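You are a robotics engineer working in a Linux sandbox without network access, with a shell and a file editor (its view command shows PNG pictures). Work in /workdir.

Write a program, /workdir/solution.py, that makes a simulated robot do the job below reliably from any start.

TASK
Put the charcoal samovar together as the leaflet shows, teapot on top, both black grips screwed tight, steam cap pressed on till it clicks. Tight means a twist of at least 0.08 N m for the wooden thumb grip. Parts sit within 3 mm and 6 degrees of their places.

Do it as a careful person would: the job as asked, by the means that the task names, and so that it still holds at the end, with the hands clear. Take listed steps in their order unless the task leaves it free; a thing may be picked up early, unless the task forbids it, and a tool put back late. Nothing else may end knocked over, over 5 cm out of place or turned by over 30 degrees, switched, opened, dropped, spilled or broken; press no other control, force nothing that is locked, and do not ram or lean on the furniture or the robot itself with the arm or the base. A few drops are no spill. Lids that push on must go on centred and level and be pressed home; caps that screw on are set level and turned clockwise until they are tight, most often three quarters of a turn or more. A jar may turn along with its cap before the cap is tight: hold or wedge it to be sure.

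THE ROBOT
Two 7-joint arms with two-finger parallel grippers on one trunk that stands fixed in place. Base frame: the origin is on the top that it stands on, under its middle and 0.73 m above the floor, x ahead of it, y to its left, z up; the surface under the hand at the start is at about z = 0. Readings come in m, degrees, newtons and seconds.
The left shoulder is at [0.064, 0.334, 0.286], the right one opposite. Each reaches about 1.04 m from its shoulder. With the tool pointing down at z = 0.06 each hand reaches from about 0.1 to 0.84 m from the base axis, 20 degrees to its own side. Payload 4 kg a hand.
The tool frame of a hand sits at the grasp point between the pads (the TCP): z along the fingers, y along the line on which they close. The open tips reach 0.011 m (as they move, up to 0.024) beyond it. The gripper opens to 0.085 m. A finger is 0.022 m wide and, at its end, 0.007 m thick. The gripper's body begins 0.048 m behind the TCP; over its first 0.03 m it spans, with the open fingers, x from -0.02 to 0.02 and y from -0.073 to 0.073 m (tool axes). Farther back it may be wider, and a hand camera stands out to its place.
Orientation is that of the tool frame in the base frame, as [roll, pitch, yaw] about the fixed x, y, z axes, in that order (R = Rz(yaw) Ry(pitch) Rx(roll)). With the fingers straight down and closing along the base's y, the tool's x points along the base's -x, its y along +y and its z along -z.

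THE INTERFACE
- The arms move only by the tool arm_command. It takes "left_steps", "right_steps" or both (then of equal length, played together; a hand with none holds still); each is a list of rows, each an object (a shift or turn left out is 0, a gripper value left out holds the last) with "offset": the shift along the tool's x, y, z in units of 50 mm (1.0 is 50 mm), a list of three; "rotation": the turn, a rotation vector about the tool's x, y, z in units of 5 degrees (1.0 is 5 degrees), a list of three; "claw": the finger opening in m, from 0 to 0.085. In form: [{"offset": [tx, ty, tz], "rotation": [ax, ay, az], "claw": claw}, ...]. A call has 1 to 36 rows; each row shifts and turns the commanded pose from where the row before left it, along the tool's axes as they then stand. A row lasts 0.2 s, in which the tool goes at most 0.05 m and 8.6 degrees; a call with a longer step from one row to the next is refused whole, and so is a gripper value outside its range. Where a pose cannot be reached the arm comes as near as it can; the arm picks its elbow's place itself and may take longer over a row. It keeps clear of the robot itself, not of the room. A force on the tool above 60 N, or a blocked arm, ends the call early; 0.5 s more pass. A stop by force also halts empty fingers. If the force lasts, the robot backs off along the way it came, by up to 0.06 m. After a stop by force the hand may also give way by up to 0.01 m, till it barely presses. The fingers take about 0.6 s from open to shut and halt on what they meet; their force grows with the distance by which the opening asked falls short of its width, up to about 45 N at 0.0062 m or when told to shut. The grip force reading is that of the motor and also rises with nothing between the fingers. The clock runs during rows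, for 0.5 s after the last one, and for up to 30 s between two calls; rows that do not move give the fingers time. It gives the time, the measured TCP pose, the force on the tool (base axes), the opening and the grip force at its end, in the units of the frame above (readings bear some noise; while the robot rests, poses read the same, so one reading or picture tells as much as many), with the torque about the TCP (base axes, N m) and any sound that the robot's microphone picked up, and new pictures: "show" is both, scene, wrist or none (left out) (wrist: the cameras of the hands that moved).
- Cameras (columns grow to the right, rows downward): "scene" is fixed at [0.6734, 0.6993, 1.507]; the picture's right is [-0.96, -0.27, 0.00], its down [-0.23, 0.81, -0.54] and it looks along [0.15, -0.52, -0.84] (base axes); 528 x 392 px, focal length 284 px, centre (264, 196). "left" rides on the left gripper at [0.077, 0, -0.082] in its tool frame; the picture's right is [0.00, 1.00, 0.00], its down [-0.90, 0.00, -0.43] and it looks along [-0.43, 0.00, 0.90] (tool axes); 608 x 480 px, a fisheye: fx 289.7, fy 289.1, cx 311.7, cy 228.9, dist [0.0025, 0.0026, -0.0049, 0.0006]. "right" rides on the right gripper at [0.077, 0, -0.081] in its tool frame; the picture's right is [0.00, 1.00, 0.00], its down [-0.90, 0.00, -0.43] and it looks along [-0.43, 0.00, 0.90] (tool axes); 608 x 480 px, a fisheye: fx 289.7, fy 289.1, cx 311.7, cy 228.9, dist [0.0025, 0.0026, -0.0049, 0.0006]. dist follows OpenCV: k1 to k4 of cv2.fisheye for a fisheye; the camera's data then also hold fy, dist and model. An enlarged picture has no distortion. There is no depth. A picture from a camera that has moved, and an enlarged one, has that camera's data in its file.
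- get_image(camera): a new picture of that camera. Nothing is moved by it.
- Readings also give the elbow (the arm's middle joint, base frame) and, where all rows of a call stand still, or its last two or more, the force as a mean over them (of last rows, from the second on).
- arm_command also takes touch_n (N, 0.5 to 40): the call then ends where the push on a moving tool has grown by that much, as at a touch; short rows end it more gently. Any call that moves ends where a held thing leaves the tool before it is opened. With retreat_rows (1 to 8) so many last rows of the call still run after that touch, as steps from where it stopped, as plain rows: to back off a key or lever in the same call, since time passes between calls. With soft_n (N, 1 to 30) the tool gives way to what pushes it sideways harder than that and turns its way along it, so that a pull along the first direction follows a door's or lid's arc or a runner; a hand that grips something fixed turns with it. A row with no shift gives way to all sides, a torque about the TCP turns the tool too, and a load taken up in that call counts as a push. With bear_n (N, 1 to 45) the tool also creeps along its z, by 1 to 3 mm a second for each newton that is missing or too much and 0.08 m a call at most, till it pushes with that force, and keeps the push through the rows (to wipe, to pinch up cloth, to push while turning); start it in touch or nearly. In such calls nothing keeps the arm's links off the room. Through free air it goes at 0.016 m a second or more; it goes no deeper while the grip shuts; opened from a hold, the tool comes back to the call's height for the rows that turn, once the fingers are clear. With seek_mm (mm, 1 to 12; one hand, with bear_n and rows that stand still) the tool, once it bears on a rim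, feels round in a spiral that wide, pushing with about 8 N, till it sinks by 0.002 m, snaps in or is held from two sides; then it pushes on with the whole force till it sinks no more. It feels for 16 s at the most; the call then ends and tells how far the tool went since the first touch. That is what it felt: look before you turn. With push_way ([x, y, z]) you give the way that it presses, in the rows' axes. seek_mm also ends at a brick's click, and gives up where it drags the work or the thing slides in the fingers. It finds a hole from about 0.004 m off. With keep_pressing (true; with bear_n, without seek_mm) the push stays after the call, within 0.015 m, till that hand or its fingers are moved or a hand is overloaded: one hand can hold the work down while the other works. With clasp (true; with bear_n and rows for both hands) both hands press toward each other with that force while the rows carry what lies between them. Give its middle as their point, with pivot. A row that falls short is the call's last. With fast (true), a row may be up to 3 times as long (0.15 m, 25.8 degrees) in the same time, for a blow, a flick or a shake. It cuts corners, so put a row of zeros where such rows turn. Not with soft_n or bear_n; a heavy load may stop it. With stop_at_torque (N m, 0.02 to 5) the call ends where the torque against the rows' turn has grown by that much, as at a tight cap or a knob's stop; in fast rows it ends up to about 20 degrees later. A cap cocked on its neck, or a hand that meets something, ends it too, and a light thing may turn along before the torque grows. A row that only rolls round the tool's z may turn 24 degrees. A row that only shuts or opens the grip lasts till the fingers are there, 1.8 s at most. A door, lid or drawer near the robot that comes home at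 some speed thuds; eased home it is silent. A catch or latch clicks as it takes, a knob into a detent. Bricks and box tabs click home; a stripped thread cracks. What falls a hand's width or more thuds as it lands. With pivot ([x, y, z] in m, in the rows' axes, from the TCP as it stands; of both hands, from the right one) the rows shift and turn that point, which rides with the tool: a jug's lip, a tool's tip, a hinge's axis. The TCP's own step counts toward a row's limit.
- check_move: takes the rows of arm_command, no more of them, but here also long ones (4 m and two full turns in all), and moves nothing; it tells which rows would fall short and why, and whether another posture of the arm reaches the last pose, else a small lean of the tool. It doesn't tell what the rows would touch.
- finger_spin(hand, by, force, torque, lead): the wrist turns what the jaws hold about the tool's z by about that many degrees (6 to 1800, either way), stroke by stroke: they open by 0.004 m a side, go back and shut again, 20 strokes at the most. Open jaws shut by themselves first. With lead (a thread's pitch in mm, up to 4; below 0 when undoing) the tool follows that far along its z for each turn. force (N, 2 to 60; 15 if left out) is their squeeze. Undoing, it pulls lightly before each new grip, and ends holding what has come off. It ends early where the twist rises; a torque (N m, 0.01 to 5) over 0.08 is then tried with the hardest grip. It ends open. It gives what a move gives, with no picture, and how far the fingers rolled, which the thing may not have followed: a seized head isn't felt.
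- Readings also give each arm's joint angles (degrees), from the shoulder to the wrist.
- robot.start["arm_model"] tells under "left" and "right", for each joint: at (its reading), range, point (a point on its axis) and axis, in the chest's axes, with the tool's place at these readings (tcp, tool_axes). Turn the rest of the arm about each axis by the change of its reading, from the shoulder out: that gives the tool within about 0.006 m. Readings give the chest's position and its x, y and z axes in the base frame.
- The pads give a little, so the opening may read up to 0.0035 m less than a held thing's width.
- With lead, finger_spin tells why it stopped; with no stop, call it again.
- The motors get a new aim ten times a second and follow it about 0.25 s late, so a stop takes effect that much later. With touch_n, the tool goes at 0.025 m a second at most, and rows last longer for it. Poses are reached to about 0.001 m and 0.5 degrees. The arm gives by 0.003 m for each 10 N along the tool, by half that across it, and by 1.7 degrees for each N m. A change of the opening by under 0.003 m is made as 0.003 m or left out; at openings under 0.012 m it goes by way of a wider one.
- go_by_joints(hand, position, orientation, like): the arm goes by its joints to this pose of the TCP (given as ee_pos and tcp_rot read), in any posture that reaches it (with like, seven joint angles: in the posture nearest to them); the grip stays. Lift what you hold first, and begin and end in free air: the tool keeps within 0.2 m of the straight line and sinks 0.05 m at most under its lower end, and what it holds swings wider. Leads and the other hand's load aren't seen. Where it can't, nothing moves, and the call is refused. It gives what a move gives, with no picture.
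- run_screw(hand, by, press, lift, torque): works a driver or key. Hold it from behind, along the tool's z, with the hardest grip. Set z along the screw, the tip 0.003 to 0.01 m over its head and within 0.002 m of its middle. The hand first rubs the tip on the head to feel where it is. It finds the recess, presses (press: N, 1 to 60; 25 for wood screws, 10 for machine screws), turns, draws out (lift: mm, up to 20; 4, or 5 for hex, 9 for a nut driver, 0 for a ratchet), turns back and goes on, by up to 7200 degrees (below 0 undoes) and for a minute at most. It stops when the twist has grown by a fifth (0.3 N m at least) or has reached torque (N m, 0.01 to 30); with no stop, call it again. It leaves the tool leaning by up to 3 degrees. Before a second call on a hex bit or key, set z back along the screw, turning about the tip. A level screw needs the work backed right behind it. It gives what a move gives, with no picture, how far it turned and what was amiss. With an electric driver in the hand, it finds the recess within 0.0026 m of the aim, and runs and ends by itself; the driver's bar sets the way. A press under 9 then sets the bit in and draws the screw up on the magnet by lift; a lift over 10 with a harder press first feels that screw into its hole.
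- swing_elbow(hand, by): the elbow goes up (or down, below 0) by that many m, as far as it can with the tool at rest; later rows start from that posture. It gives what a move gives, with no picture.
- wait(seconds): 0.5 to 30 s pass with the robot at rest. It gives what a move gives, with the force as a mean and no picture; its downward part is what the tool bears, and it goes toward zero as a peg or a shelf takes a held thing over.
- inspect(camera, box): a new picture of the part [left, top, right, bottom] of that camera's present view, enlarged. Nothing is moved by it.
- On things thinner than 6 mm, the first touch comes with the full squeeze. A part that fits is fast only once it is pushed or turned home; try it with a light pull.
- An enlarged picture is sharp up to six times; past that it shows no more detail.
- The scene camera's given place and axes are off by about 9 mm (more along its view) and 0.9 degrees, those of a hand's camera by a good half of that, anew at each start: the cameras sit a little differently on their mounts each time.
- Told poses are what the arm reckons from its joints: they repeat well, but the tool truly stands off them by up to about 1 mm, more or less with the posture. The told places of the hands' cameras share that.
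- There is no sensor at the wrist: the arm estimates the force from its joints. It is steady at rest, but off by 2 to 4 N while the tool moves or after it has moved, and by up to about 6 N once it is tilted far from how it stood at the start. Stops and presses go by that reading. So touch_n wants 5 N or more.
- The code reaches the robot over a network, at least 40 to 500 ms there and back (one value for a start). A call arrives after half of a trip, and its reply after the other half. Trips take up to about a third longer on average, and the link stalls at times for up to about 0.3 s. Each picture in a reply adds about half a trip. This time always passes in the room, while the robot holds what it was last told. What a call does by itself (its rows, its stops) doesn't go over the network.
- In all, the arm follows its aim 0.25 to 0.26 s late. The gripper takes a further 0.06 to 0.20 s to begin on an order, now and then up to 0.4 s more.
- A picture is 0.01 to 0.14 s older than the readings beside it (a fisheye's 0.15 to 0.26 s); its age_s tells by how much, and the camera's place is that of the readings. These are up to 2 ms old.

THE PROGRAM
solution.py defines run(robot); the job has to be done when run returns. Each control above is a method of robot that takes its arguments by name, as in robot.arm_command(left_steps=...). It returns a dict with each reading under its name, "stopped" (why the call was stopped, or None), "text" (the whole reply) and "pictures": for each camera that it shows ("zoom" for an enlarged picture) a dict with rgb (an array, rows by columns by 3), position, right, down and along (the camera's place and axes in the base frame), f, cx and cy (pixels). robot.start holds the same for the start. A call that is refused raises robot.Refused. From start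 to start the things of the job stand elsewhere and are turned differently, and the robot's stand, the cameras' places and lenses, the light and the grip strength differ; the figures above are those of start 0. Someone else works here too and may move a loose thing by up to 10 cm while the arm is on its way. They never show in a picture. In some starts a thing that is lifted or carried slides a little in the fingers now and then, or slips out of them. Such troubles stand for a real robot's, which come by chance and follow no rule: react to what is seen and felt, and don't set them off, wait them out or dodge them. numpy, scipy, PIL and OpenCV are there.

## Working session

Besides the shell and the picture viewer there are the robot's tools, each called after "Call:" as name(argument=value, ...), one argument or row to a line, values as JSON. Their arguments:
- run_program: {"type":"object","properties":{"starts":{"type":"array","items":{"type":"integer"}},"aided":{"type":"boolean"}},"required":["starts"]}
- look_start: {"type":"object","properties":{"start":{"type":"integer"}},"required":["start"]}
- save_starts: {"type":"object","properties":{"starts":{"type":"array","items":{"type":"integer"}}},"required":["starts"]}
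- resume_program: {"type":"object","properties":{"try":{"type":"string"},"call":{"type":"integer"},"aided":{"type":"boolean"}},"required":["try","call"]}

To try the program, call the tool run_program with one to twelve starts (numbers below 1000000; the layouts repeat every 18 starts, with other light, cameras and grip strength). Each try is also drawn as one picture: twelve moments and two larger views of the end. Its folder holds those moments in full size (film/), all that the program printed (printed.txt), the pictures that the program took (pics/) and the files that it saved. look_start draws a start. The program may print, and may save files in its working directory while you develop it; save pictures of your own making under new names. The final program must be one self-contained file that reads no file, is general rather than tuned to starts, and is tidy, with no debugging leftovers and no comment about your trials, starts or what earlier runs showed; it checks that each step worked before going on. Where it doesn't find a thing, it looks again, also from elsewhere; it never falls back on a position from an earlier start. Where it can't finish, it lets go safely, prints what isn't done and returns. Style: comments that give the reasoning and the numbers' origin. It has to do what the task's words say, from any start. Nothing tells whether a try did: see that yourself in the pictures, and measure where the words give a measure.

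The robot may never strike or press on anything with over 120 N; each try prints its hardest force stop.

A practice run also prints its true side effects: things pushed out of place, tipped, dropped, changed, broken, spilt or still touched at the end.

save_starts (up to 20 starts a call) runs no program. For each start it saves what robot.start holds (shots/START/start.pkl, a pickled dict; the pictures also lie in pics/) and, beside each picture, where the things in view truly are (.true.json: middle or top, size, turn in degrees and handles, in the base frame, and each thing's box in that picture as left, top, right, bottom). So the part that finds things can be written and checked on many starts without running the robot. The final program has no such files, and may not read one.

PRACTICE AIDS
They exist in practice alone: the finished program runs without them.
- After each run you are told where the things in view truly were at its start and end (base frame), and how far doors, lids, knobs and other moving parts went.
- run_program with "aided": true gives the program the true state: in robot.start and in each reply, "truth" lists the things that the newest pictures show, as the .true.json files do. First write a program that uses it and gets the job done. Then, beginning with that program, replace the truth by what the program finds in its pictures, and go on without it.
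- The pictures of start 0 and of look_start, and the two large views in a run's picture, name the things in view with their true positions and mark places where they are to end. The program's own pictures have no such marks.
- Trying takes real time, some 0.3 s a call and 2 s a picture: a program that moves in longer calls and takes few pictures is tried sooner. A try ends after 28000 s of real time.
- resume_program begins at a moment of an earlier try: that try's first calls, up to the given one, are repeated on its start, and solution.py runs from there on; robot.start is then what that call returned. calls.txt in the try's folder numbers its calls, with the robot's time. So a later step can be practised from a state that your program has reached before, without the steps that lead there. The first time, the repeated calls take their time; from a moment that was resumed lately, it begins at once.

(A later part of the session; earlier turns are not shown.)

```bash
cd /workdir && ls dev dev/src && wc -l dev/src/*.py && cat dev/build.sh
```

```text
dev:
build.sh
dim.py
dv.py
e1.py
e2.py
e3.py
e4.py
e5.py
e6.py
e7.py
e8.py
hooks.py
k.py
models0.py
rect.py
resume.sh
sheet.py
src
t1.py
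t10.py
t11.py
t12.py
t13.py
t14.py
t15.py
t16.py
t2.py
t3.py
t4.py
t5.py
t6.py
t7.py
t8.py
t9.py
tab.py
truthscene.py
xlib.py

dev/src:
10_math.py
20_shape.py
30_parts.py
35_hand.py
40_fit.py
45_search.py
47_rough.py
50_arm.py
60_scene.py
65_eyes.py
67_find.py
70_plan.py
80_task.py
  101 dev/src/10_math.py
  131 dev/src/20_shape.py
  107 dev/src/30_parts.py
   51 dev/src/35_hand.py
  134 dev/src/40_fit.py
   70 dev/src/45_search.py
   69 dev/src/47_rough.py
  129 dev/src/50_arm.py
  133 dev/src/60_scene.py
   84 dev/src/65_eyes.py
  140 dev/src/67_find.py
  147 dev/src/70_plan.py
   62 dev/src/80_task.py
 1358 total
#!/bin/sh
# usage: dev/build.sh [extra files appended]
cd /workdir && cat dev/src/*.py "$@" > solution.py && python -c "import ast;ast.parse(open('solution.py').read())" && wc -l solution.py
```

```bash
cd /workdir && cat dev/src/00*.py dev/src/10_math.py dev/src/20_shape.py dev/src/30_parts.py
```

```text
import itertools
from collections import namedtuple

import cv2
import numpy as np
from scipy.optimize import least_squares
from scipy.spatial.transform import Rotation

MM = 0.001
DEG = np.pi / 180
X, Y, Z = np.eye(3)


class Trouble(Exception):
    """A step did not go as planned; another look and another attempt may mend it."""


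# ---------------------------------------------------------------- rigid motions (4 x 4 matrices, metres, radians)

def unit(v):
    v = np.asarray(v, float)
    return v / (np.linalg.norm(v, axis=-1, keepdims=True) + 1e-12)


def frame(rotation=np.eye(3), position=(0, 0, 0)):
    """A pose, or a stack of poses if either argument is a stack."""
    pose = np.zeros(np.broadcast_shapes(np.shape(rotation)[:-2], np.shape(position)[:-1]) + (4, 4))
    pose[..., :3, :3], pose[..., :3, 3], pose[..., 3, 3] = rotation, position, 1
    return pose


def shift(v):
    return frame(position=v)


def turn(vector):
    return frame(Rotation.from_rotvec(vector).as_matrix())


def raised(pose, height):
    return shift(np.multiply.outer(height, Z)) @ pose


def inverse(pose):
    return np.linalg.inv(pose)


def carry(pose, points):
    """Points as moved by a pose, or by each of a stack of poses."""
    if pose.ndim > 2:
        return np.asarray(points) @ pose[..., :3, :3].swapaxes(-1, -2) + pose[..., None, :3, 3]
    return np.asarray(points) @ pose[:3, :3].T + pose[:3, 3]


def nudge(x):
    """The small motion with shift x[:3] and rotation vector x[3:6]."""
    return frame(cv2.Rodrigues(np.asarray(x[3:6], float))[0], x[:3])


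def rotation_vector(pose):
    return Rotation.from_matrix(pose[..., :3, :3]).as_rotvec()


def swing(a, b):
    """The smallest turn that takes direction a to direction b."""
    axis = np.cross(a, b)
    if np.linalg.norm(axis) < 1e-9:
        axis = np.cross(a, X if abs(a[0]) < 0.9 else Y)
    return turn(unit(axis) * angle_between(a, b))


def angle_between(a, b):
    return np.arccos(np.clip((unit(a) * unit(b)).sum(-1), -1, 1))


def heading(v):
    return np.arctan2(v[..., 1], v[..., 0])


def level(angle):
    return np.stack([np.cos(angle), np.sin(angle), np.zeros_like(angle)], -1)


def wrap(angle):
    return (angle + np.pi) % (2 * np.pi) - np.pi


def standing(position, yaw=0.0):
    return shift(position) @ turn(np.multiply.outer(yaw, Z))


def spins(count):
    """Turns about z that divide the full circle evenly."""
    return standing((0, 0, 0), np.arange(count) * 2 * np.pi / count)


def apart(a, b):
    """The distance of two places as seen from above."""
    return np.linalg.norm((np.asarray(a) - b)[..., :2], axis=-1)



# ---------------------------------------------------------------- shapes and the edges that they show

def lathe(profile, at=(0, 0, 0), axis=Z):
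    """A turned piece. Its closed profile is (radius, height) pairs in mm: out along the foot, up, and back in."""
    return np.reshape(profile, (-1, 2)) * MM, shift(np.array(at) * MM) @ swing(Z, unit(axis))


def rod(a, b, radius):
    length = np.linalg.norm(np.subtract(b, a))
    return lathe([0, 0, radius, 0, radius, length, 0, length], a, np.subtract(b, a))


def bent_rod(corners, radius):
    return [rod(a, b, radius) for a, b in zip(corners, corners[1:])]


def block(low, high, pose=np.eye(4)):
    """A box between two opposite corners (mm), as half its size and the pose of its middle."""
    return np.subtract(high, low) * MM / 2, pose @ shift(np.add(high, low) * MM / 2)


FAR = 30 * MM  # gaps wider than this are all alike


class Shape:
    """A rigid thing of turned pieces, tubes (their ends draw no edge), wires (edges only) and blocks (bulk only).

    Corners of a profile that turn by less than blunt degrees look rounded, and show only where they form the outline.
    """

    def __init__(self, pieces=(), tubes=(), wires=(), blocks=(), blunt=40):
        self.blunt = blunt * DEG
        self.pieces, self.wires, self.blocks = [*pieces, *tubes], np.reshape(wires, (-1, 2, 3)) * MM, blocks
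        rings, bands = [], []
        cloud = [carry(pose, half * np.array(list(itertools.product((-1, 1), repeat=3)))) for half, pose in blocks]
        for k, (profile, pose) in enumerate(self.pieces):
            cloud.append(carry(pose, np.concatenate([r * level(np.arange(0, 2 * np.pi, min(0.008 / r, 0.5))) + z * Z
                                                     for r, z in profile if r > 0])))
            ahead = np.roll(profile, -1, 0)
            normal = unit((ahead - profile) @ [[0, -1], [1, 0]])
            for i, (r, z) in enumerate(profile):
                if max(r, ahead[i, 0]) > 0:
                    bands.append([*pose[:3, 3], *pose[:3, 2], r, z, *ahead[i], *normal[i]])
                if r > 0 and k < len(pieces):
                    rings.append((pose, r, z, normal[i - 1], normal[i]))
        self.rings, self.bands, self.sampled = rings, np.reshape(bands, (-1, 12)), {}
        self.clouds, self.cloud = cloud, np.concatenate(cloud)
        self.low, self.high = self.cloud.min(0), self.cloud.max(0)
        self.middle = (self.low + self.high) / 2
        self.radius = np.linalg.norm(self.cloud - self.middle, axis=1).max()

    def distance(self, points):
        """How far points (own axes) are outside the shape, up to FAR; below zero inside."""
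        gap = np.full(len(points), FAR)
        near = np.flatnonzero(((points > self.low - FAR) & (points < self.high + FAR)).all(1))
        for profile, pose in self.pieces if len(near) else ():
            x, y, z = ((points[near] - pose[:3, 3]) @ pose[:3, :3]).T
            flat = np.column_stack([np.hypot(x, y), z])
            close = ((flat > profile.min(0) - FAR) & (flat < profile.max(0) + FAR)).all(1)
            (dr, dz), (run_r, run_z) = flat[close].T[..., None] - profile.T[:, None], (np.roll(profile, -1, 0) - profile).T
            s = np.clip((dr * run_r + dz * run_z) / (run_r ** 2 + run_z ** 2), 0, 1)
            walls_beyond = (((dz < 0) != (dz < run_z)) & ((dr * run_z < dz * run_r) == (run_z > 0))).sum(1)
            here = np.hypot(dr - s * run_r, dz - s * run_z).min(1) * (1 - 2 * (walls_beyond % 2))
            gap[near[close]] = np.minimum(gap[near[close]], here)
        for half, pose in self.blocks:
            over = np.abs((points[near] - pose[:3, 3]) @ pose[:3, :3]) - half
            gap[near] = np.minimum(gap[near], np.linalg.norm(np.maximum(over, 0), axis=1) + np.minimum(over.max(1), 0))
        return gap

    def ring_points(self, step):
        """Points round every corner of the profiles, with their tangents and the normals of the two faces there."""
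        if step not in self.sampled:
            out = [np.zeros((0, 4, 3))]
            for pose, r, z, before, after in self.rings:
                t = np.linspace(0, 2 * np.pi, max(8, int(2 * np.pi * r / step)), endpoint=False)[:, None]
                out_ward, axis = np.cos(t) * pose[:3, 0] + np.sin(t) * pose[:3, 1], pose[:3, 2]
                out.append(np.stack([pose[:3, 3] + r * out_ward + z * axis, np.cross(axis, out_ward),
                                     before[0] * out_ward + before[1] * axis,
                                     after[0] * out_ward + after[1] * axis], 1))
            self.sampled[step] = np.concatenate(out).transpose(1, 0, 2)
        return self.sampled[step]

    def hits(self, eye, points):
        """Where the rays from eye (0) through points (1) meet the surface: (rays, bands, 2), inf for a miss."""
        centre, axis, (r0, z0, r1, z1, nr, nz) = self.bands[:, :3], self.bands[:, 3:6], self.bands[:, 6:].T
        ray, off = points - eye, eye - centre
        z_eye, z_ray = (off * axis).sum(1), ray @ axis.T
        rr = (ray * ray).sum(1)[:, None] - z_ray ** 2, ray @ off.T - z_eye * z_ray, (off * off).sum(1) - z_eye ** 2
        k0, k1 = nr * r0 + nz * (z0 - z_eye), -nz * z_ray
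        a, b, c = nr ** 2 * rr[0] - k1 ** 2, nr ** 2 * rr[1] - k0 * k1, nr ** 2 * rr[2] - k0 ** 2
        square = np.where(np.abs(nr) < 1e-6, 0, b * b - a * c)
        out = []
        for sign in (-1, 1):
            t = (-b + sign * np.sqrt(np.maximum(square, 0))) / (a + 1e-30)
            dr = np.sqrt(np.maximum(rr[0] * t * t + 2 * rr[1] * t + rr[2], 0)) - r0
            dz = z_eye + t * z_ray - z0
            along = (dr * (r1 - r0) + dz * (z1 - z0)) / ((r1 - r0) ** 2 + (z1 - z0) ** 2)
            real = (square >= 0) & (along >= 0) & (along <= 1) & (np.abs(dr * nr + dz * nz) < 1e-5)
            out.append(np.where(real, t, np.inf))
        return np.stack(out, 2)

    def edges(self, eye, step):
        """The edges seen from eye (own axes), about step apart: points, tangents, outward normals, is-outline."""
        step = 1.25 ** round(np.log(step) / np.log(1.25))
        point, tangent, before, after = self.ring_points(step)
        front = [((eye - point) * n).sum(1) > 0 for n in (before, after)]
        keep = (front[0] != front[1]) | (front[0] & ((before * after).sum(1) < np.cos(self.blunt)))
        found = [(point[keep], tangent[keep], unit(before + after)[keep])]
        for band in self.bands:
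            centre, axis, (r0, z0, r1, z1, nr, nz) = band[:3], band[3:6], band[6:]
            height = (eye - centre) @ axis
            toward = eye - centre - height * axis
            graze = (nr * r0 - nz * (height - z0)) / (nr * np.linalg.norm(toward) + 1e-12)
            count = round(np.hypot(r1 - r0, z1 - z0) / step)
            if nr > 0 and abs(graze) < 1 and count:
                toward, s = unit(toward), (np.arange(count)[:, None] + 0.5) / count
                sideways = np.sqrt(1 - graze ** 2) * np.cross(axis, toward)
                for out_ward in (graze * toward + sideways, graze * toward - sideways):
                    run = (r1 - r0) * out_ward + (z1 - z0) * axis
                    found.append((centre + r0 * out_ward + z0 * axis + s * run, unit(run) + 0 * s,
                                  nr * out_ward + nz * axis + 0 * s))
        for a, b in self.wires:
            count = max(1, round(np.linalg.norm(b - a) / step))
            s = (np.arange(count)[:, None] + 0.5) / count
            found.append((a + s * (b - a), unit(b - a) + 0 * s, Z + 0 * s))
        point, tangent, normal = (np.concatenate(v) for v in zip(*found))
        first = self.hits(eye, point + 0.08 * MM * normal).min((1, 2), initial=np.inf)
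        seen = first > 1
        return point[seen], tangent[seen], normal[seen], np.isinf(first[seen])



# ---------------------------------------------------------------- the samovar set (mm, measured from pictures)

BOARD_TOP = 12 * MM
BOARD_HALF = np.array([460, 165]) * MM

# An upright stretch, on the part's axis or x beside it, that the pads may pinch in any of turns about it.
Hold = namedtuple("Hold", "low high width turns x", defaults=[spins(24), 0])


class Thing:
    """Something on the table. pose (foot of its axis, z up along it) is None until it has been found."""

    def __init__(self, name, shape, pose=None):
        self.name, self.shape, self.pose = name, shape, pose
        self.round = len(shape.pieces) == 1

    @property
    def middle(self):
        return carry(self.pose, self.shape.middle)


class Part(Thing):
    """A loose part and where it belongs: at seat in its host's axes, in any of turns about its own axis.

    It first meets the host entry mm above that, is let go drop mm above it, and the hand may lean by lean degrees.
    """

    def __init__(self, name, shape, holds, host, seat, entry, turns=spins(24), drop=0, lean=35):
        super().__init__(name, shape)
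        self.holds, self.host, self.seat, self.turns = holds, host, shift(np.array(seat) * MM), turns
        self.entry, self.drop, self.lean = entry * MM, drop * MM, lean * DEG
        self.mounted = False

    def seats(self):
        return self.footing() @ self.seat @ self.turns

    def footing(self):
        """The host's pose; a round host may stand in any turn, so the body's heading stands in for its own."""
        host = self.host
        if not isinstance(host, Part) or not host.round:
            return host.pose
        return host.pose @ turn(Z * heading((inverse(host.pose) @ host.footing())[:3, 0]))


def samovar_set():
    """The body, and the loose parts in the leaflet's order. The tap points along -y, the handles lie on the x axis."""
    body = Thing("samovar body", Shape(
        [lathe([67.8, 85, 71.4, 85, 71.4, 152, 73.4, 153.5, 71.9, 165, 67.8, 165]),
         lathe([15.8, 60, 19, 60, 19, 200, 15.8, 200]),
         lathe([0, 70, 11, 70, 11, 98, 7.2, 98, 6.1, 96.8, 6.1, 76, 0, 76], (0, -100, 0)),
         rod((98, -23.7, 145), (98, 23.7, 145), 7.1), rod((-98, -23.7, 145), (-98, 23.7, 145), 7.1)],
        [lathe([0, 48, 40, 50, 58, 60, 68, 74, 71, 85, 67.8, 85, 55, 66, 0, 62]),
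         rod((0, -70, 84), (0, -91, 84), 6.3), *bent_rod([(0, -109, 82), (0, -122, 82), (0, -128, 77), (0, -130, 60)], 4.6)],
        blocks=[block((-52, -52, 0), (52, 52, 50)), block((66, -30, 120), (102, 30, 146)),
                block((-102, -30, 120), (-66, 30, 146))]))
    bow = [lathe([4.45, 0, 5.7, -2.17, 8.2, -2.17, 9.45, 0, 8.2, 2.17, 5.7, 2.17], at, Y)
           for at in ((-8, 0, 38), (8, 0, 38), (0, 0, 50))]
    key = Part("tap key", Shape([lathe([0, 0, 4, 0, 5.5, 1.5, 5.5, 20, 9, 20, 9, 24, 4, 24, 4, 32, 0, 32]), *bow],
                                blunt=65),
               [Hold(41, 59, 4.3, spins(2)), Hold(20, 24, 18), Hold(36, 40, 34.9, spins(4)[1::2])],
               body, (0, -100, 78), 20, spins(2))
    studs = [lathe([0, 11, 2.4, 11, 2.4, 18.6, 1.5, 19.4, 0, 19.4], (x, 0, 0)) for x in (-55, 55)]
    vent = lathe([0, 11, 4.2, 11, 4.2, 18.8, 0, 18.8], (0, -55, 0))
    cover = Part("ring cover", Shape([lathe([19.8, 5.5, 65.4, 5.5, 65.4, 0, 67.3, 0, 67.3, 5.5, 74, 5.5, 74, 8.5,
                                             60, 11.6, 25, 11.6, 25, 25.6, 19.8, 25.6]), *studs, vent]),
                 [Hold(13, 25.6, 50)], body, (0, 0, 159.5), 36, spins(1))
    grips = [Part(f"{side} thumb grip", Shape([lathe([2.75, 0, 8, 0, 6.3, 6, 10.7, 11, 11.5, 21, 8, 25.1, 0, 26,
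                                                      0, 10, 2.75, 10])]),
                  [Hold(14, 21.1, 23)], cover, (x, 0, 11.6), 7.8, lean=0) for side, x in (("left", -55), ("right", 55))]
    cap = Part("steam cap", Shape([lathe([5.4, 0, 8, 0, 8, 14.4, 5, 17.5, 0, 17.5, 0, 12, 4.5, 12, 4.5, 1])]),
               [Hold(0, 14.4, 16)], cover, (0, -55, 11.6), 7.2)
    damper = Part("chimney damper", Shape([lathe([0, 0, 14.2, 0, 15.2, 1, 15.2, 8, 18.5, 8, 18.5, 11, 7, 11, 7, 23,
                                                  5, 25, 0, 25])]),
                  [Hold(11, 23, 14), Hold(8, 11, 37)], body, (0, 0, 192), 8)
    crown = Part("teapot crown", Shape([lathe([20.8, 0, 23.5, 0, 23.5, 18, 29, 30, 29, 46, 25.7, 46, 25.7, 40,
                                               19.8, 36, 19.8, 1])]),
                 [Hold(30, 46, 58)], body, (0, 0, 185), 18)
    handle = [(x, 0, z) for x, z in ((-35, 50), (-55.4, 54.7), (-63.5, 52.5), (-68.4, 45.3), (-68.1, 33.4), (-62, 25.3),
                                     (-39, 21.6))]
    spout = [(41, 0, 26.7), (56, 0, 34.3), (62.4, 0, 54.3), (70, 0, 62)]
    pot = Part("brewing teapot", Shape([lathe([0, 0, 24, 0, 24, 4, 30, 10, 39.3, 20, 43.3, 33, 40.8, 40, 37.5, 48,
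                                               33.5, 53.5, 26, 59, 26, 64, 21.9, 64, 21.9, 57, 38, 36, 38, 25, 0, 5])],
                                       bent_rod(handle, 4.6) + bent_rod(spout, 5.1)),
               [Hold(21, 31, 9.5, spins(2)[1:], -60)], crown, (0, 0, 40), 6, spins(1))
    infuser = Part("leaf infuser", Shape([lathe([0, 0, 18.8, 0, 20.8, 2, 20.8, 35, 25.5, 35, 25.5, 37, 18.1, 37,
                                                 18.1, 3, 0, 3])]),
                   [Hold(35, 37, 51)], pot, (0, 0, 29), 35, drop=5)
    lid = Part("teapot cover", Shape([lathe([0, 0, 16.5, 0, 17.7, 1.2, 17.7, 7, 25.5, 7, 25.5, 10, 7, 16, 7, 26,
                                             4, 29, 0, 29])]),
               [Hold(16, 26, 14), Hold(7, 10, 51)], infuser, (0, 0, 30), 7)
    return body, [key, cover, *grips, cap, damper, crown, pot, infuser, lid]


BOARD_CORNERS = np.array([(-460, -165, 12), (460, -165, 12), (460, 165, 12), (-460, 165, 12)])
LEAFLET_CORNERS = np.array([(-210, 0, 0), (210, 0, 0), (210, 158, 262), (-210, 158, 262)])


def furnishings():
    """The board, the wooden peg that stands on it, and the leaflet; origins lie on the table, x along the long side."""
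    board = Shape(wires=list(zip(BOARD_CORNERS, np.roll(BOARD_CORNERS, 1, 0))),
                  blocks=[block(BOARD_CORNERS[0] * (1, 1, 0), BOARD_CORNERS[2])])
    peg = Shape([lathe([0, 0, 12, 0, 12, 24, 7.1, 24, 6.1, 23, 6.1, 4, 0, 4])])
    leaflet = Shape(wires=list(zip(LEAFLET_CORNERS, np.roll(LEAFLET_CORNERS, 1, 0))),
                    blocks=[block((-215, -3, 0), (215, 40, 308), turn(-X * 31 * DEG))])
    return Thing("board", board), Thing("peg", peg), Thing("leaflet", leaflet)cat: 'dev/src/00*.py': No such file or directory
```

```bash
cd /workdir && cat dev/src/35_hand.py dev/src/40_fit.py dev/src/45_search.py dev/src/47_rough.py
```

```text
# ---------------------------------------------------------------- the hand's outline (tool axes)

OPEN = 0.085
DOWN = turn(Y * np.pi)
MOUNT = frame(np.column_stack([Y, unit([-0.9028, 0, -0.43]), unit([-0.43, 0, 0.9028])]), (0.0769, 0, -0.0818))
PAD_HALF, PAD_LENGTH = 11 * MM, 37.5 * MM


def tip_reach(opening):
    """How far the finger tips stand beyond the TCP: the pads swing on 57 mm links, from 11 mm (open) to 24 mm."""
    return np.sqrt(0.05715 ** 2 - (opening / 2 - 0.0049) ** 2) - 0.0326


def hand_bars(opening):
    """The hand as bars, in mm: the two ends (y, z) of the middle line, half the width, and the span in x."""
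    face, tip = opening / 2 / MM, tip_reach(opening) / MM
    joint, elbow = (face + 8, tip - 45), (face + 26, tip - 50)
    finger = [((face + 3.3, tip), (face + 3.3, tip - 37.5), 3.3, -11, 11),
              ((face + 10, tip - 6), (face + 10, tip - 42), 3.5, -7.5, 7.5),
              ((face + 7, tip - 38), (12.7, -80), 7, -19, 19),
              (joint, (face + 32, tip - 50), 7, -13.5, 13.5),
              (elbow, (63, -108 + 1.4 * tip), 7, -14, 14)]
    mirrored = [((-a[0], a[1]), (-b[0], b[1]), *rest) for a, b, *rest in finger]
    return finger + mirrored + [((0, -46), (0, -78), 27, -17, 17), ((0, -78), (0, -140), 40, -36, 36)]


UNSEEN_BARS = [((0, -140), (0, -300), 43, -43, 43), ((0, -72), (0, -126), 20, 36, 90)]  # the wrist and the camera


def bar_points(bar, gap):
    """Points on a bar's surface, at most gap (mm) apart."""
    a, b, half, x0, x1 = np.array(bar[0], float), np.array(bar[1], float), *bar[2:]
    counts = [int(size / gap) + 2 for size in (np.linalg.norm(b - a), 2 * half, x1 - x0)]
    grid = np.stack(np.meshgrid(*[np.linspace(0, 1, n) for n in counts]), -1).reshape(-1, 3)
    s, t, u = grid[((grid == 0) | (grid == 1)).any(1)].T
    flat = a + s[:, None] * (b - a) + (2 * t[:, None] - 1) * half * (unit(b - a) @ [[0, 1], [-1, 0]])
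    return np.column_stack([x0 + u * (x1 - x0), flat]) * MM


def hand_points(opening, gap):
    """Points on the hand's surface: gap (mm) apart on the fingers, twice that on the bulkier pieces behind them."""
    return np.concatenate([bar_points(bar, gap if bar[2] < 10 else 2 * gap) for bar in hand_bars(opening) + UNSEEN_BARS])


def tip_points(opening):
    """Points on the pads' ends, where a grasp is tightest; the inner ones keep 1.5 mm off what is pinched."""
    across = np.linspace(-PAD_HALF, PAD_HALF, 9)
    return np.array([(x, side * (opening / 2 + depth * MM), tip_reach(opening))
                     for side in (-1, 1) for depth, xs in ((1.5, across), (6.6, across[::8])) for x in xs])

# ---------------------------------------------------------------- pictures, and fitting shapes to them

class View:
    """A whole (fisheye) or an enlarged (pinhole) picture. told is the camera's told pose, fix its mount's error."""

    def __init__(self, picture, fix=np.eye(4)):
        axes = np.column_stack([picture["right"], picture["down"], picture["along"]])
        self.told = frame(Rotation.from_matrix(axes).as_matrix(), picture["position"])
        self.camera = self.told @ fix
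        self.rgb, self.f, self.dist = picture["rgb"], picture["f"], picture.get("dist")
        self.scale = np.array([self.f, picture.get("fy", self.f)])
        self.centre = np.array([picture["cx"], picture["cy"]]) - 0.5
        self.free = np.zeros(self.rgb.shape[:2], np.uint8)
        self.free[4:-4, 4:-4] = 1
        if self.dist is not None:  # the fisheye's image ends about 62 degrees off its axis
            self.free &= cv2.circle(0 * self.free, self.centre.astype(int), int(60 * DEG * self.f), 1, -1)
        self.blockers = []  # shapes that may hide what is looked for, each with its pose as seen from the camera
        self.maps = {}
        # The root lifts the faint edges of black parts to a par with those of bright ones.
        tone = cv2.GaussianBlur(np.sqrt(self.rgb.astype(np.float32) + 8) * 16, (0, 0), 1.0)
        self.slopes = [cv2.Sobel(tone, cv2.CV_32F, *order, scale=1 / 8) for order in ((1, 0), (0, 1))]
        self.grain = max(0.35, float(np.quantile(np.linalg.norm(self.slopes[0][::3, ::3], axis=2), 0.3)))

    def pixels(self, points):
        """Columns and rows of points that are given in the camera's axes."""
        if self.dist is None:
            return self.centre + self.scale * points[..., :2] / np.maximum(points[..., 2:], 1e-3)
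        aside = np.hypot(points[..., :1], points[..., 1:2]) + 1e-9
        angle = np.minimum(np.arctan2(aside, points[..., 2:]), np.pi / 2)
        return self.centre + self.scale * points[..., :2] * (angle * np.polyval([*self.dist[::-1], 1], angle ** 2) / aside)

    def project(self, points):
        return self.pixels(carry(inverse(self.camera), points))

    def sees(self, pixels):
        return sample(self.free, pixels, cv2.INTER_NEAREST) > 0

    def outline(self, shape, pose, spacing=5):
        """A shape's edges (pose in the camera's axes) that the picture can show: points, pixels, outward normals."""
        step = spacing * max(pose[2, 3], 0.05) / self.f
        point, tangent, normal, outer = shape.edges(inverse(pose)[:3, 3], step)
        pixel, ahead, beside = (self.pixels(carry(pose, point + 1e-4 * d)) for d in (0, tangent, normal))
        across = unit(ahead - pixel) @ [[0, -1], [1, 0]]
        across *= np.where(((beside - pixel) * across).sum(1) < 0, -1, 1)[:, None]
        # Edges that run toward the camera are drawn short; they count by their length in the picture.
        length = np.minimum(np.linalg.norm(ahead - pixel, axis=1) * step / 1e-4 / spacing, 1.5)
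        # Edges that fall on top of each other count once.
        cells = np.unique((pixel / spacing).round() @ [1, 4096], return_inverse=True)[1]
        length *= np.minimum(1.6 / np.bincount(cells, length + 1e-9), 1)[cells]
        keep = self.sees(pixel)
        for other, its_pose in self.blockers:
            into = inverse(its_pose)
            keep[keep] = other.hits(into[:3, 3], carry(into @ pose, point[keep])).min((1, 2), initial=9) > 0.995
        return point[keep], pixel[keep], across[keep], length[keep], outer[keep]

    def crossings(self, pixel, across, reach):
        """How surely a sharp edge crosses each normal (0 to 1), and at which offset, in steps of one pixel."""
        steps = np.arange(-reach - 3, reach + 4, dtype=float)
        along = across @ [[0, 1], [-1, 0]]
        line = pixel[:, None] + steps[:, None] * across[:, None]
        sx, sy = (sum(sample(s, line + k * along[:, None]) for k in (-1.5, 0, 1.5)) / 3 for s in self.slopes)
        rise = np.linalg.norm(sx * across[:, None, :1] + sy * across[:, None, 1:], axis=2)
        skew = np.linalg.norm(sx * along[:, None, :1] + sy * along[:, None, 1:], axis=2)[:, 3:-3]
        mid, left, right = rise[:, 3:-3], rise[:, 2:-4], rise[:, 4:-2]
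        # Shadows and reflections are soft: only what stands out from the slope 3 px to the side counts.
        sharp = np.maximum(mid - np.minimum(rise[:, :-6], rise[:, 6:]) / 2 - (rise[:, :-6] + rise[:, 6:]) / 4, 0)
        sure = sharp ** 2 / (sharp ** 2 + (2.5 * self.grain) ** 2) / (1 + (skew / (0.35 * mid + 1e-6)) ** 4)
        peak = (mid >= left) & (mid > right) & self.sees(line[:, 3:-3])
        offset = steps[3:-3] + np.clip((right - left) / (2 * (2 * mid - left - right) + 1e-6), -0.5, 0.5)
        return sure * peak, offset


def sample(image, pixels, how=cv2.INTER_LINEAR):
    where = np.clip(pixels, -99, 9999).astype(np.float32)
    if where.size == 0:
        return np.zeros(where.shape[:-1] + image.shape[2:], image.dtype)
    grid = where.reshape(-1, where.shape[-2], 2)
    return cv2.remap(image, grid, None, how).reshape(where.shape[:-1] + image.shape[2:])


def solve(shape, views, place, spread, widths, x=None, spacing=5):
    """Finds the numbers x for which the shape, at place(x, view) in each camera's axes, lies on the pictures' edges.

    spread is how far each number is expected to be from zero. Each round pairs the model's edges with those in the
    picture within about one of widths (px). Also returns the share and the length (px) of the edges that were met.
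    """
    spread = np.asarray(spread, float)
    x = np.zeros(len(spread)) if x is None else np.array(x, float)
    loose = np.flatnonzero(spread)
    for width in widths:
        normal, pull = np.diag(spread[loose] ** -2.0), -x[loose] / spread[loose] ** 2
        met = total = 0.0
        for view in views:
            pose = place(x, view)
            point, pixel, across, length, _ = view.outline(shape, pose, spacing)
            if not len(point):
                continue
            sure, offset = view.crossings(pixel, across, int(2.5 * width + 1))
            near = sure * np.exp(-0.5 * (offset / width) ** 2)
            met += length @ (sure * np.exp(-0.5 * offset ** 2)).max(1)
            total += length.sum()
            if width < 2:
                near = near * (near == near.max(1, keepdims=True))
            weight = near.sum(1)
            miss = (near * offset).sum(1) / (weight + 1e-9)
            # Neighbouring points share their errors, so each is taken as good to no better than 1 px.
            weight = length * weight / (weight + 0.3) / max(1.0, width / 2) ** 2
            moved = [view.pixels(carry(place(x + 1e-5 * np.eye(len(x))[i], view), point)) for i in loose]
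            slope = (((np.array(moved) - pixel) * across).sum(2) / 1e-5).T
            normal += slope.T @ (slope * weight[:, None])
            pull += slope.T @ (weight * miss)
        x[loose] += np.linalg.solve(normal, pull)
    return x, met / max(total, 1.0), met * spacing


COARSE = (8, 8, 6, 6, 4, 4, 3, 2)
FINE = (3, 2, 1.5, 1.2, 1, 1)


class Match(namedtuple("Match", "pose share length")):
    @property
    def merit(self):
        """The evidence for a fit: the length of the edges met, less half the length of those missed."""
        return self.length * (1.5 - 0.5 / max(self.share, 0.01))


def fit(shape, views, pose, spread, widths=COARSE + FINE, pivot=None, x=None, spacing=5):
    """Refines a pose. spread is along and about the pivot's axes, by default the shape's own, at its middle."""
    pivot = pose @ shift(shape.middle[2] * Z) if pivot is None else pivot
    before, after = {view: inverse(view.camera) @ pivot for view in views}, inverse(pivot) @ pose
    x, share, length = solve(shape, views, lambda x, view: before[view] @ nudge(x) @ after, spread, widths, x, spacing)
    return Match(pivot @ nudge(x) @ after, share, length)



def covered(view, clouds, margin):
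    """The part of a picture that convex clouds of points (camera's axes) cover, widened by margin (px)."""
    mask = np.zeros_like(view.free)
    for points in clouds:
        points = points[points[:, 2] > 0.015]
        if len(points) > 2:
            cv2.fillConvexPoly(mask, cv2.convexHull(view.pixels(points).round().astype(np.int32)), 1)
    return cv2.dilate(mask, np.ones((2 * margin + 1,) * 2, np.uint8)) > 0


def hide_hand(view, opening):
    """Marks the part of a picture that the camera's own hand covers."""
    to_camera = inverse(view.camera) @ view.told @ inverse(MOUNT)
    view.free[covered(view, [carry(to_camera, bar_points(bar, 15)) for bar in hand_bars(opening)],
                      int(0.004 * view.f) + 1)] = 0


def edge_maps(view, cell):
    """For each of twelve directions, how clearly a sharp edge with that normal passes each cell of the picture."""
    sx, sy = view.slopes
    xx, xy, yy = (cv2.GaussianBlur((a * b).sum(2), (0, 0), 1.0) for a, b in ((sx, sx), (sx, sy), (sy, sy)))
    size = np.sqrt((sx * sx + sy * sy).sum(2))
    sharp = np.maximum(size - cv2.GaussianBlur(size, (0, 0), 3.0), 0)
    sure = sharp ** 2 / (sharp ** 2 + (2 * view.grain) ** 2) * view.free
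    spin = np.hypot(xx - yy, 2 * xy) + 1e-6
    maps = []
    for k in range(12):
        alike = ((xx - yy) * np.cos(k * np.pi / 6) + 2 * xy * np.sin(k * np.pi / 6)) / spin
        wide = cv2.dilate(sure * np.maximum(alike, 0) ** 4, np.ones((cell, cell), np.uint8))
        maps.append(cv2.GaussianBlur(wide, (0, 0), 0.6 * cell)[::cell, ::cell])
    maps = np.array(maps, np.float32)
    # Texture answers in all directions; taking off the mean keeps it from passing for an outline.
    return maps - 0.5 * maps.mean(0)


def search(shape, view, poses, reach, blur, keep):
    """Slides each pose up to reach across the picture, in steps of about blur (both m); returns the best ones."""
    to_camera = inverse(view.camera)
    scale = view.f / (to_camera @ poses[0])[2, 3]
    cell = max(2, round(blur * scale))
    n = max(1, round(reach * scale / cell))
    if cell not in view.maps:
        view.maps[cell] = edge_maps(view, cell)
    maps = np.pad(view.maps[cell], ((0, 0), (n, n + 1), (n, n + 1)))
    windows = np.lib.stride_tricks.sliding_window_view(maps, (2 * n + 1, 2 * n + 1), (1, 2))
    found = []
    for pose in poses:
        seen = to_camera @ pose
        _, pixel, across, length, outer = view.outline(shape, seen, 2.5 * cell)
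        if len(pixel) < 6:
            continue
        column, row = (pixel / cell).round().astype(int).T
        bins = (np.arctan2(across[:, 1], across[:, 0]) / np.pi * 12).round().astype(int) % 12
        weight = length * (1 + outer)
        score = np.tensordot(weight, windows[bins, row, column], 1) / weight.sum() ** 0.75
        r, c = np.unravel_index(score.argmax(), score.shape)
        slide = np.array([c - n, r - n, 0]) * cell * seen[2, 3] / view.f
        # Sliding changes the side from which the thing is seen, so it is turned along with the line of sight.
        spin = swing(seen[:3, 3], seen[:3, 3] + slide)[:3, :3]
        found.append((score.max(), view.camera @ frame(spin @ seen[:3, :3], seen[:3, 3] + slide)))
    return [pose for _, pose in sorted(found, key=lambda f: -f[0])[:keep]]


def directions(count):
    """Unit vectors spread evenly over the sphere, from straight up to straight down."""
    z, t = np.linspace(1, -1, count), np.arange(count) * np.pi * (3 - np.sqrt(5))
    return np.column_stack([np.sqrt(1 - z * z) * np.cos(t), np.sqrt(1 - z * z) * np.sin(t), z])



def log_colours(rgb, blur):
    return np.log(cv2.GaussianBlur(rgb.astype(np.float32), (0, 0), blur) + 8)


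def paleness(view):
    """High for board and paper, middling for wood, low for brass, in light or shadow. Print is closed over first."""
    closed = cv2.morphologyEx(view.rgb, cv2.MORPH_CLOSE, cv2.getStructuringElement(cv2.MORPH_ELLIPSE, (19, 19)))
    return log_colours(closed, 1.5) @ np.float32([-0.85, 0, 1])


def scan(views, images, inner, outer, poses):
    """For each pose, by how much the images are higher at its inner points than at the outer ones paired with them."""
    score = 0.0
    for view, image in zip(views, images):
        a, b = (view.project(carry(poses, points)) for points in (inner, outer))
        # Capping each pair keeps a few strong contrasts from outvoting the rest of the outline.
        score = score + (np.clip(sample(image, a) - sample(image, b), -0.1, 0.2) * view.sees(a) * view.sees(b)).mean(1)
    return score


def border(corners, width):
    """Pairs of points along a rectangle's sides, width inside and width outside of it."""
    ahead = np.roll(corners, -1, 0) - corners
    inward = np.repeat(unit(np.roll(ahead, -1, 0)), 8, 0)
    line = (corners[:, None] + np.linspace(0.08, 0.92, 8)[:, None] * ahead[:, None]).reshape(-1, 3)
    return line + width * inward, line - width * inward


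def roughly(views, pairs, yaws, height, skip=()):
    """The pose on the table that suits the pictures best, by a coarse grid over the arms' reach and then finer."""
    images, random = [paleness(view) for view in views], np.random.default_rng(0)
    grid = np.stack(np.meshgrid(np.arange(0.1, 0.9, 0.02), np.arange(-0.8, 0.8, 0.02), [height]), -1).reshape(-1, 3)
    for place in skip:
        grid = grid[apart(grid, place) > 0.06]
    score = np.array([scan(views, images, *pairs(0.025), standing(grid, yaw)) for yaw in yaws])
    turned, placed = np.unravel_index(score.argmax(), score.shape)
    pose = standing(grid[placed], yaws[turned])
    for width in (0.02, 0.016, 0.012, 0.01):
        poses = pose @ standing(random.normal(0, 0.6 * width, (600, 3)) * (1, 1, 0), random.normal(0, 2 * width, 600))
        pose = poses[scan(views, images, *pairs(width), poses).argmax()]
    return pose


CELL = 2 * MM


def blobs(colours, shown):
    """Spots that stand out from their surroundings in a map of the ground: contrast, cell and radius, the best first."""
    # Shadows darken the ground but hardly change its hue, so brightness counts for less.
    colours = colours @ np.float32([[0.12, 0.7, 0.4], [0.12, 0, -0.8], [0.12, -0.7, 0.4]])

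    def mean(size):
        weight = cv2.GaussianBlur(shown.astype(np.float32), (0, 0), size)[..., None]
        return cv2.GaussianBlur(colours * shown[..., None], (0, 0), size) / np.where(weight > 0.6, weight, np.nan)

    found = []
    for radius in (4, 6, 9, 14, 22, 36):
        middle, around = mean(0.5 * radius), np.pad(mean(0.25 * radius), ((64, 64), (64, 64), (0, 0)), constant_values=np.nan)
        steps = 64 + (1.7 * radius * level(np.arange(12) * 30 * DEG)[:, :2]).round().astype(int)
        contrast = np.array([np.linalg.norm(middle - around[r:r + len(shown), c:c + shown.shape[1]], axis=2)
                             for r, c in steps])
        # An edge or a stripe looks the same both ways along itself; a spot differs along every line through it.
        score = np.nan_to_num(np.fmin.reduce(np.fmin(contrast[:6], contrast[6:]) + np.fmax(contrast[:6], contrast[6:]))) / 2
        score[np.isnan(contrast).sum(0) > 5] = 0
        peaks = (score == cv2.dilate(score, np.ones((2 * radius + 1,) * 2, np.uint8))) & (score > 0.05)
        found += [(score[tuple(cell)], cell, radius * CELL) for cell in np.argwhere(peaks)]
    return sorted(found, key=lambda blob: -blob[0])
```

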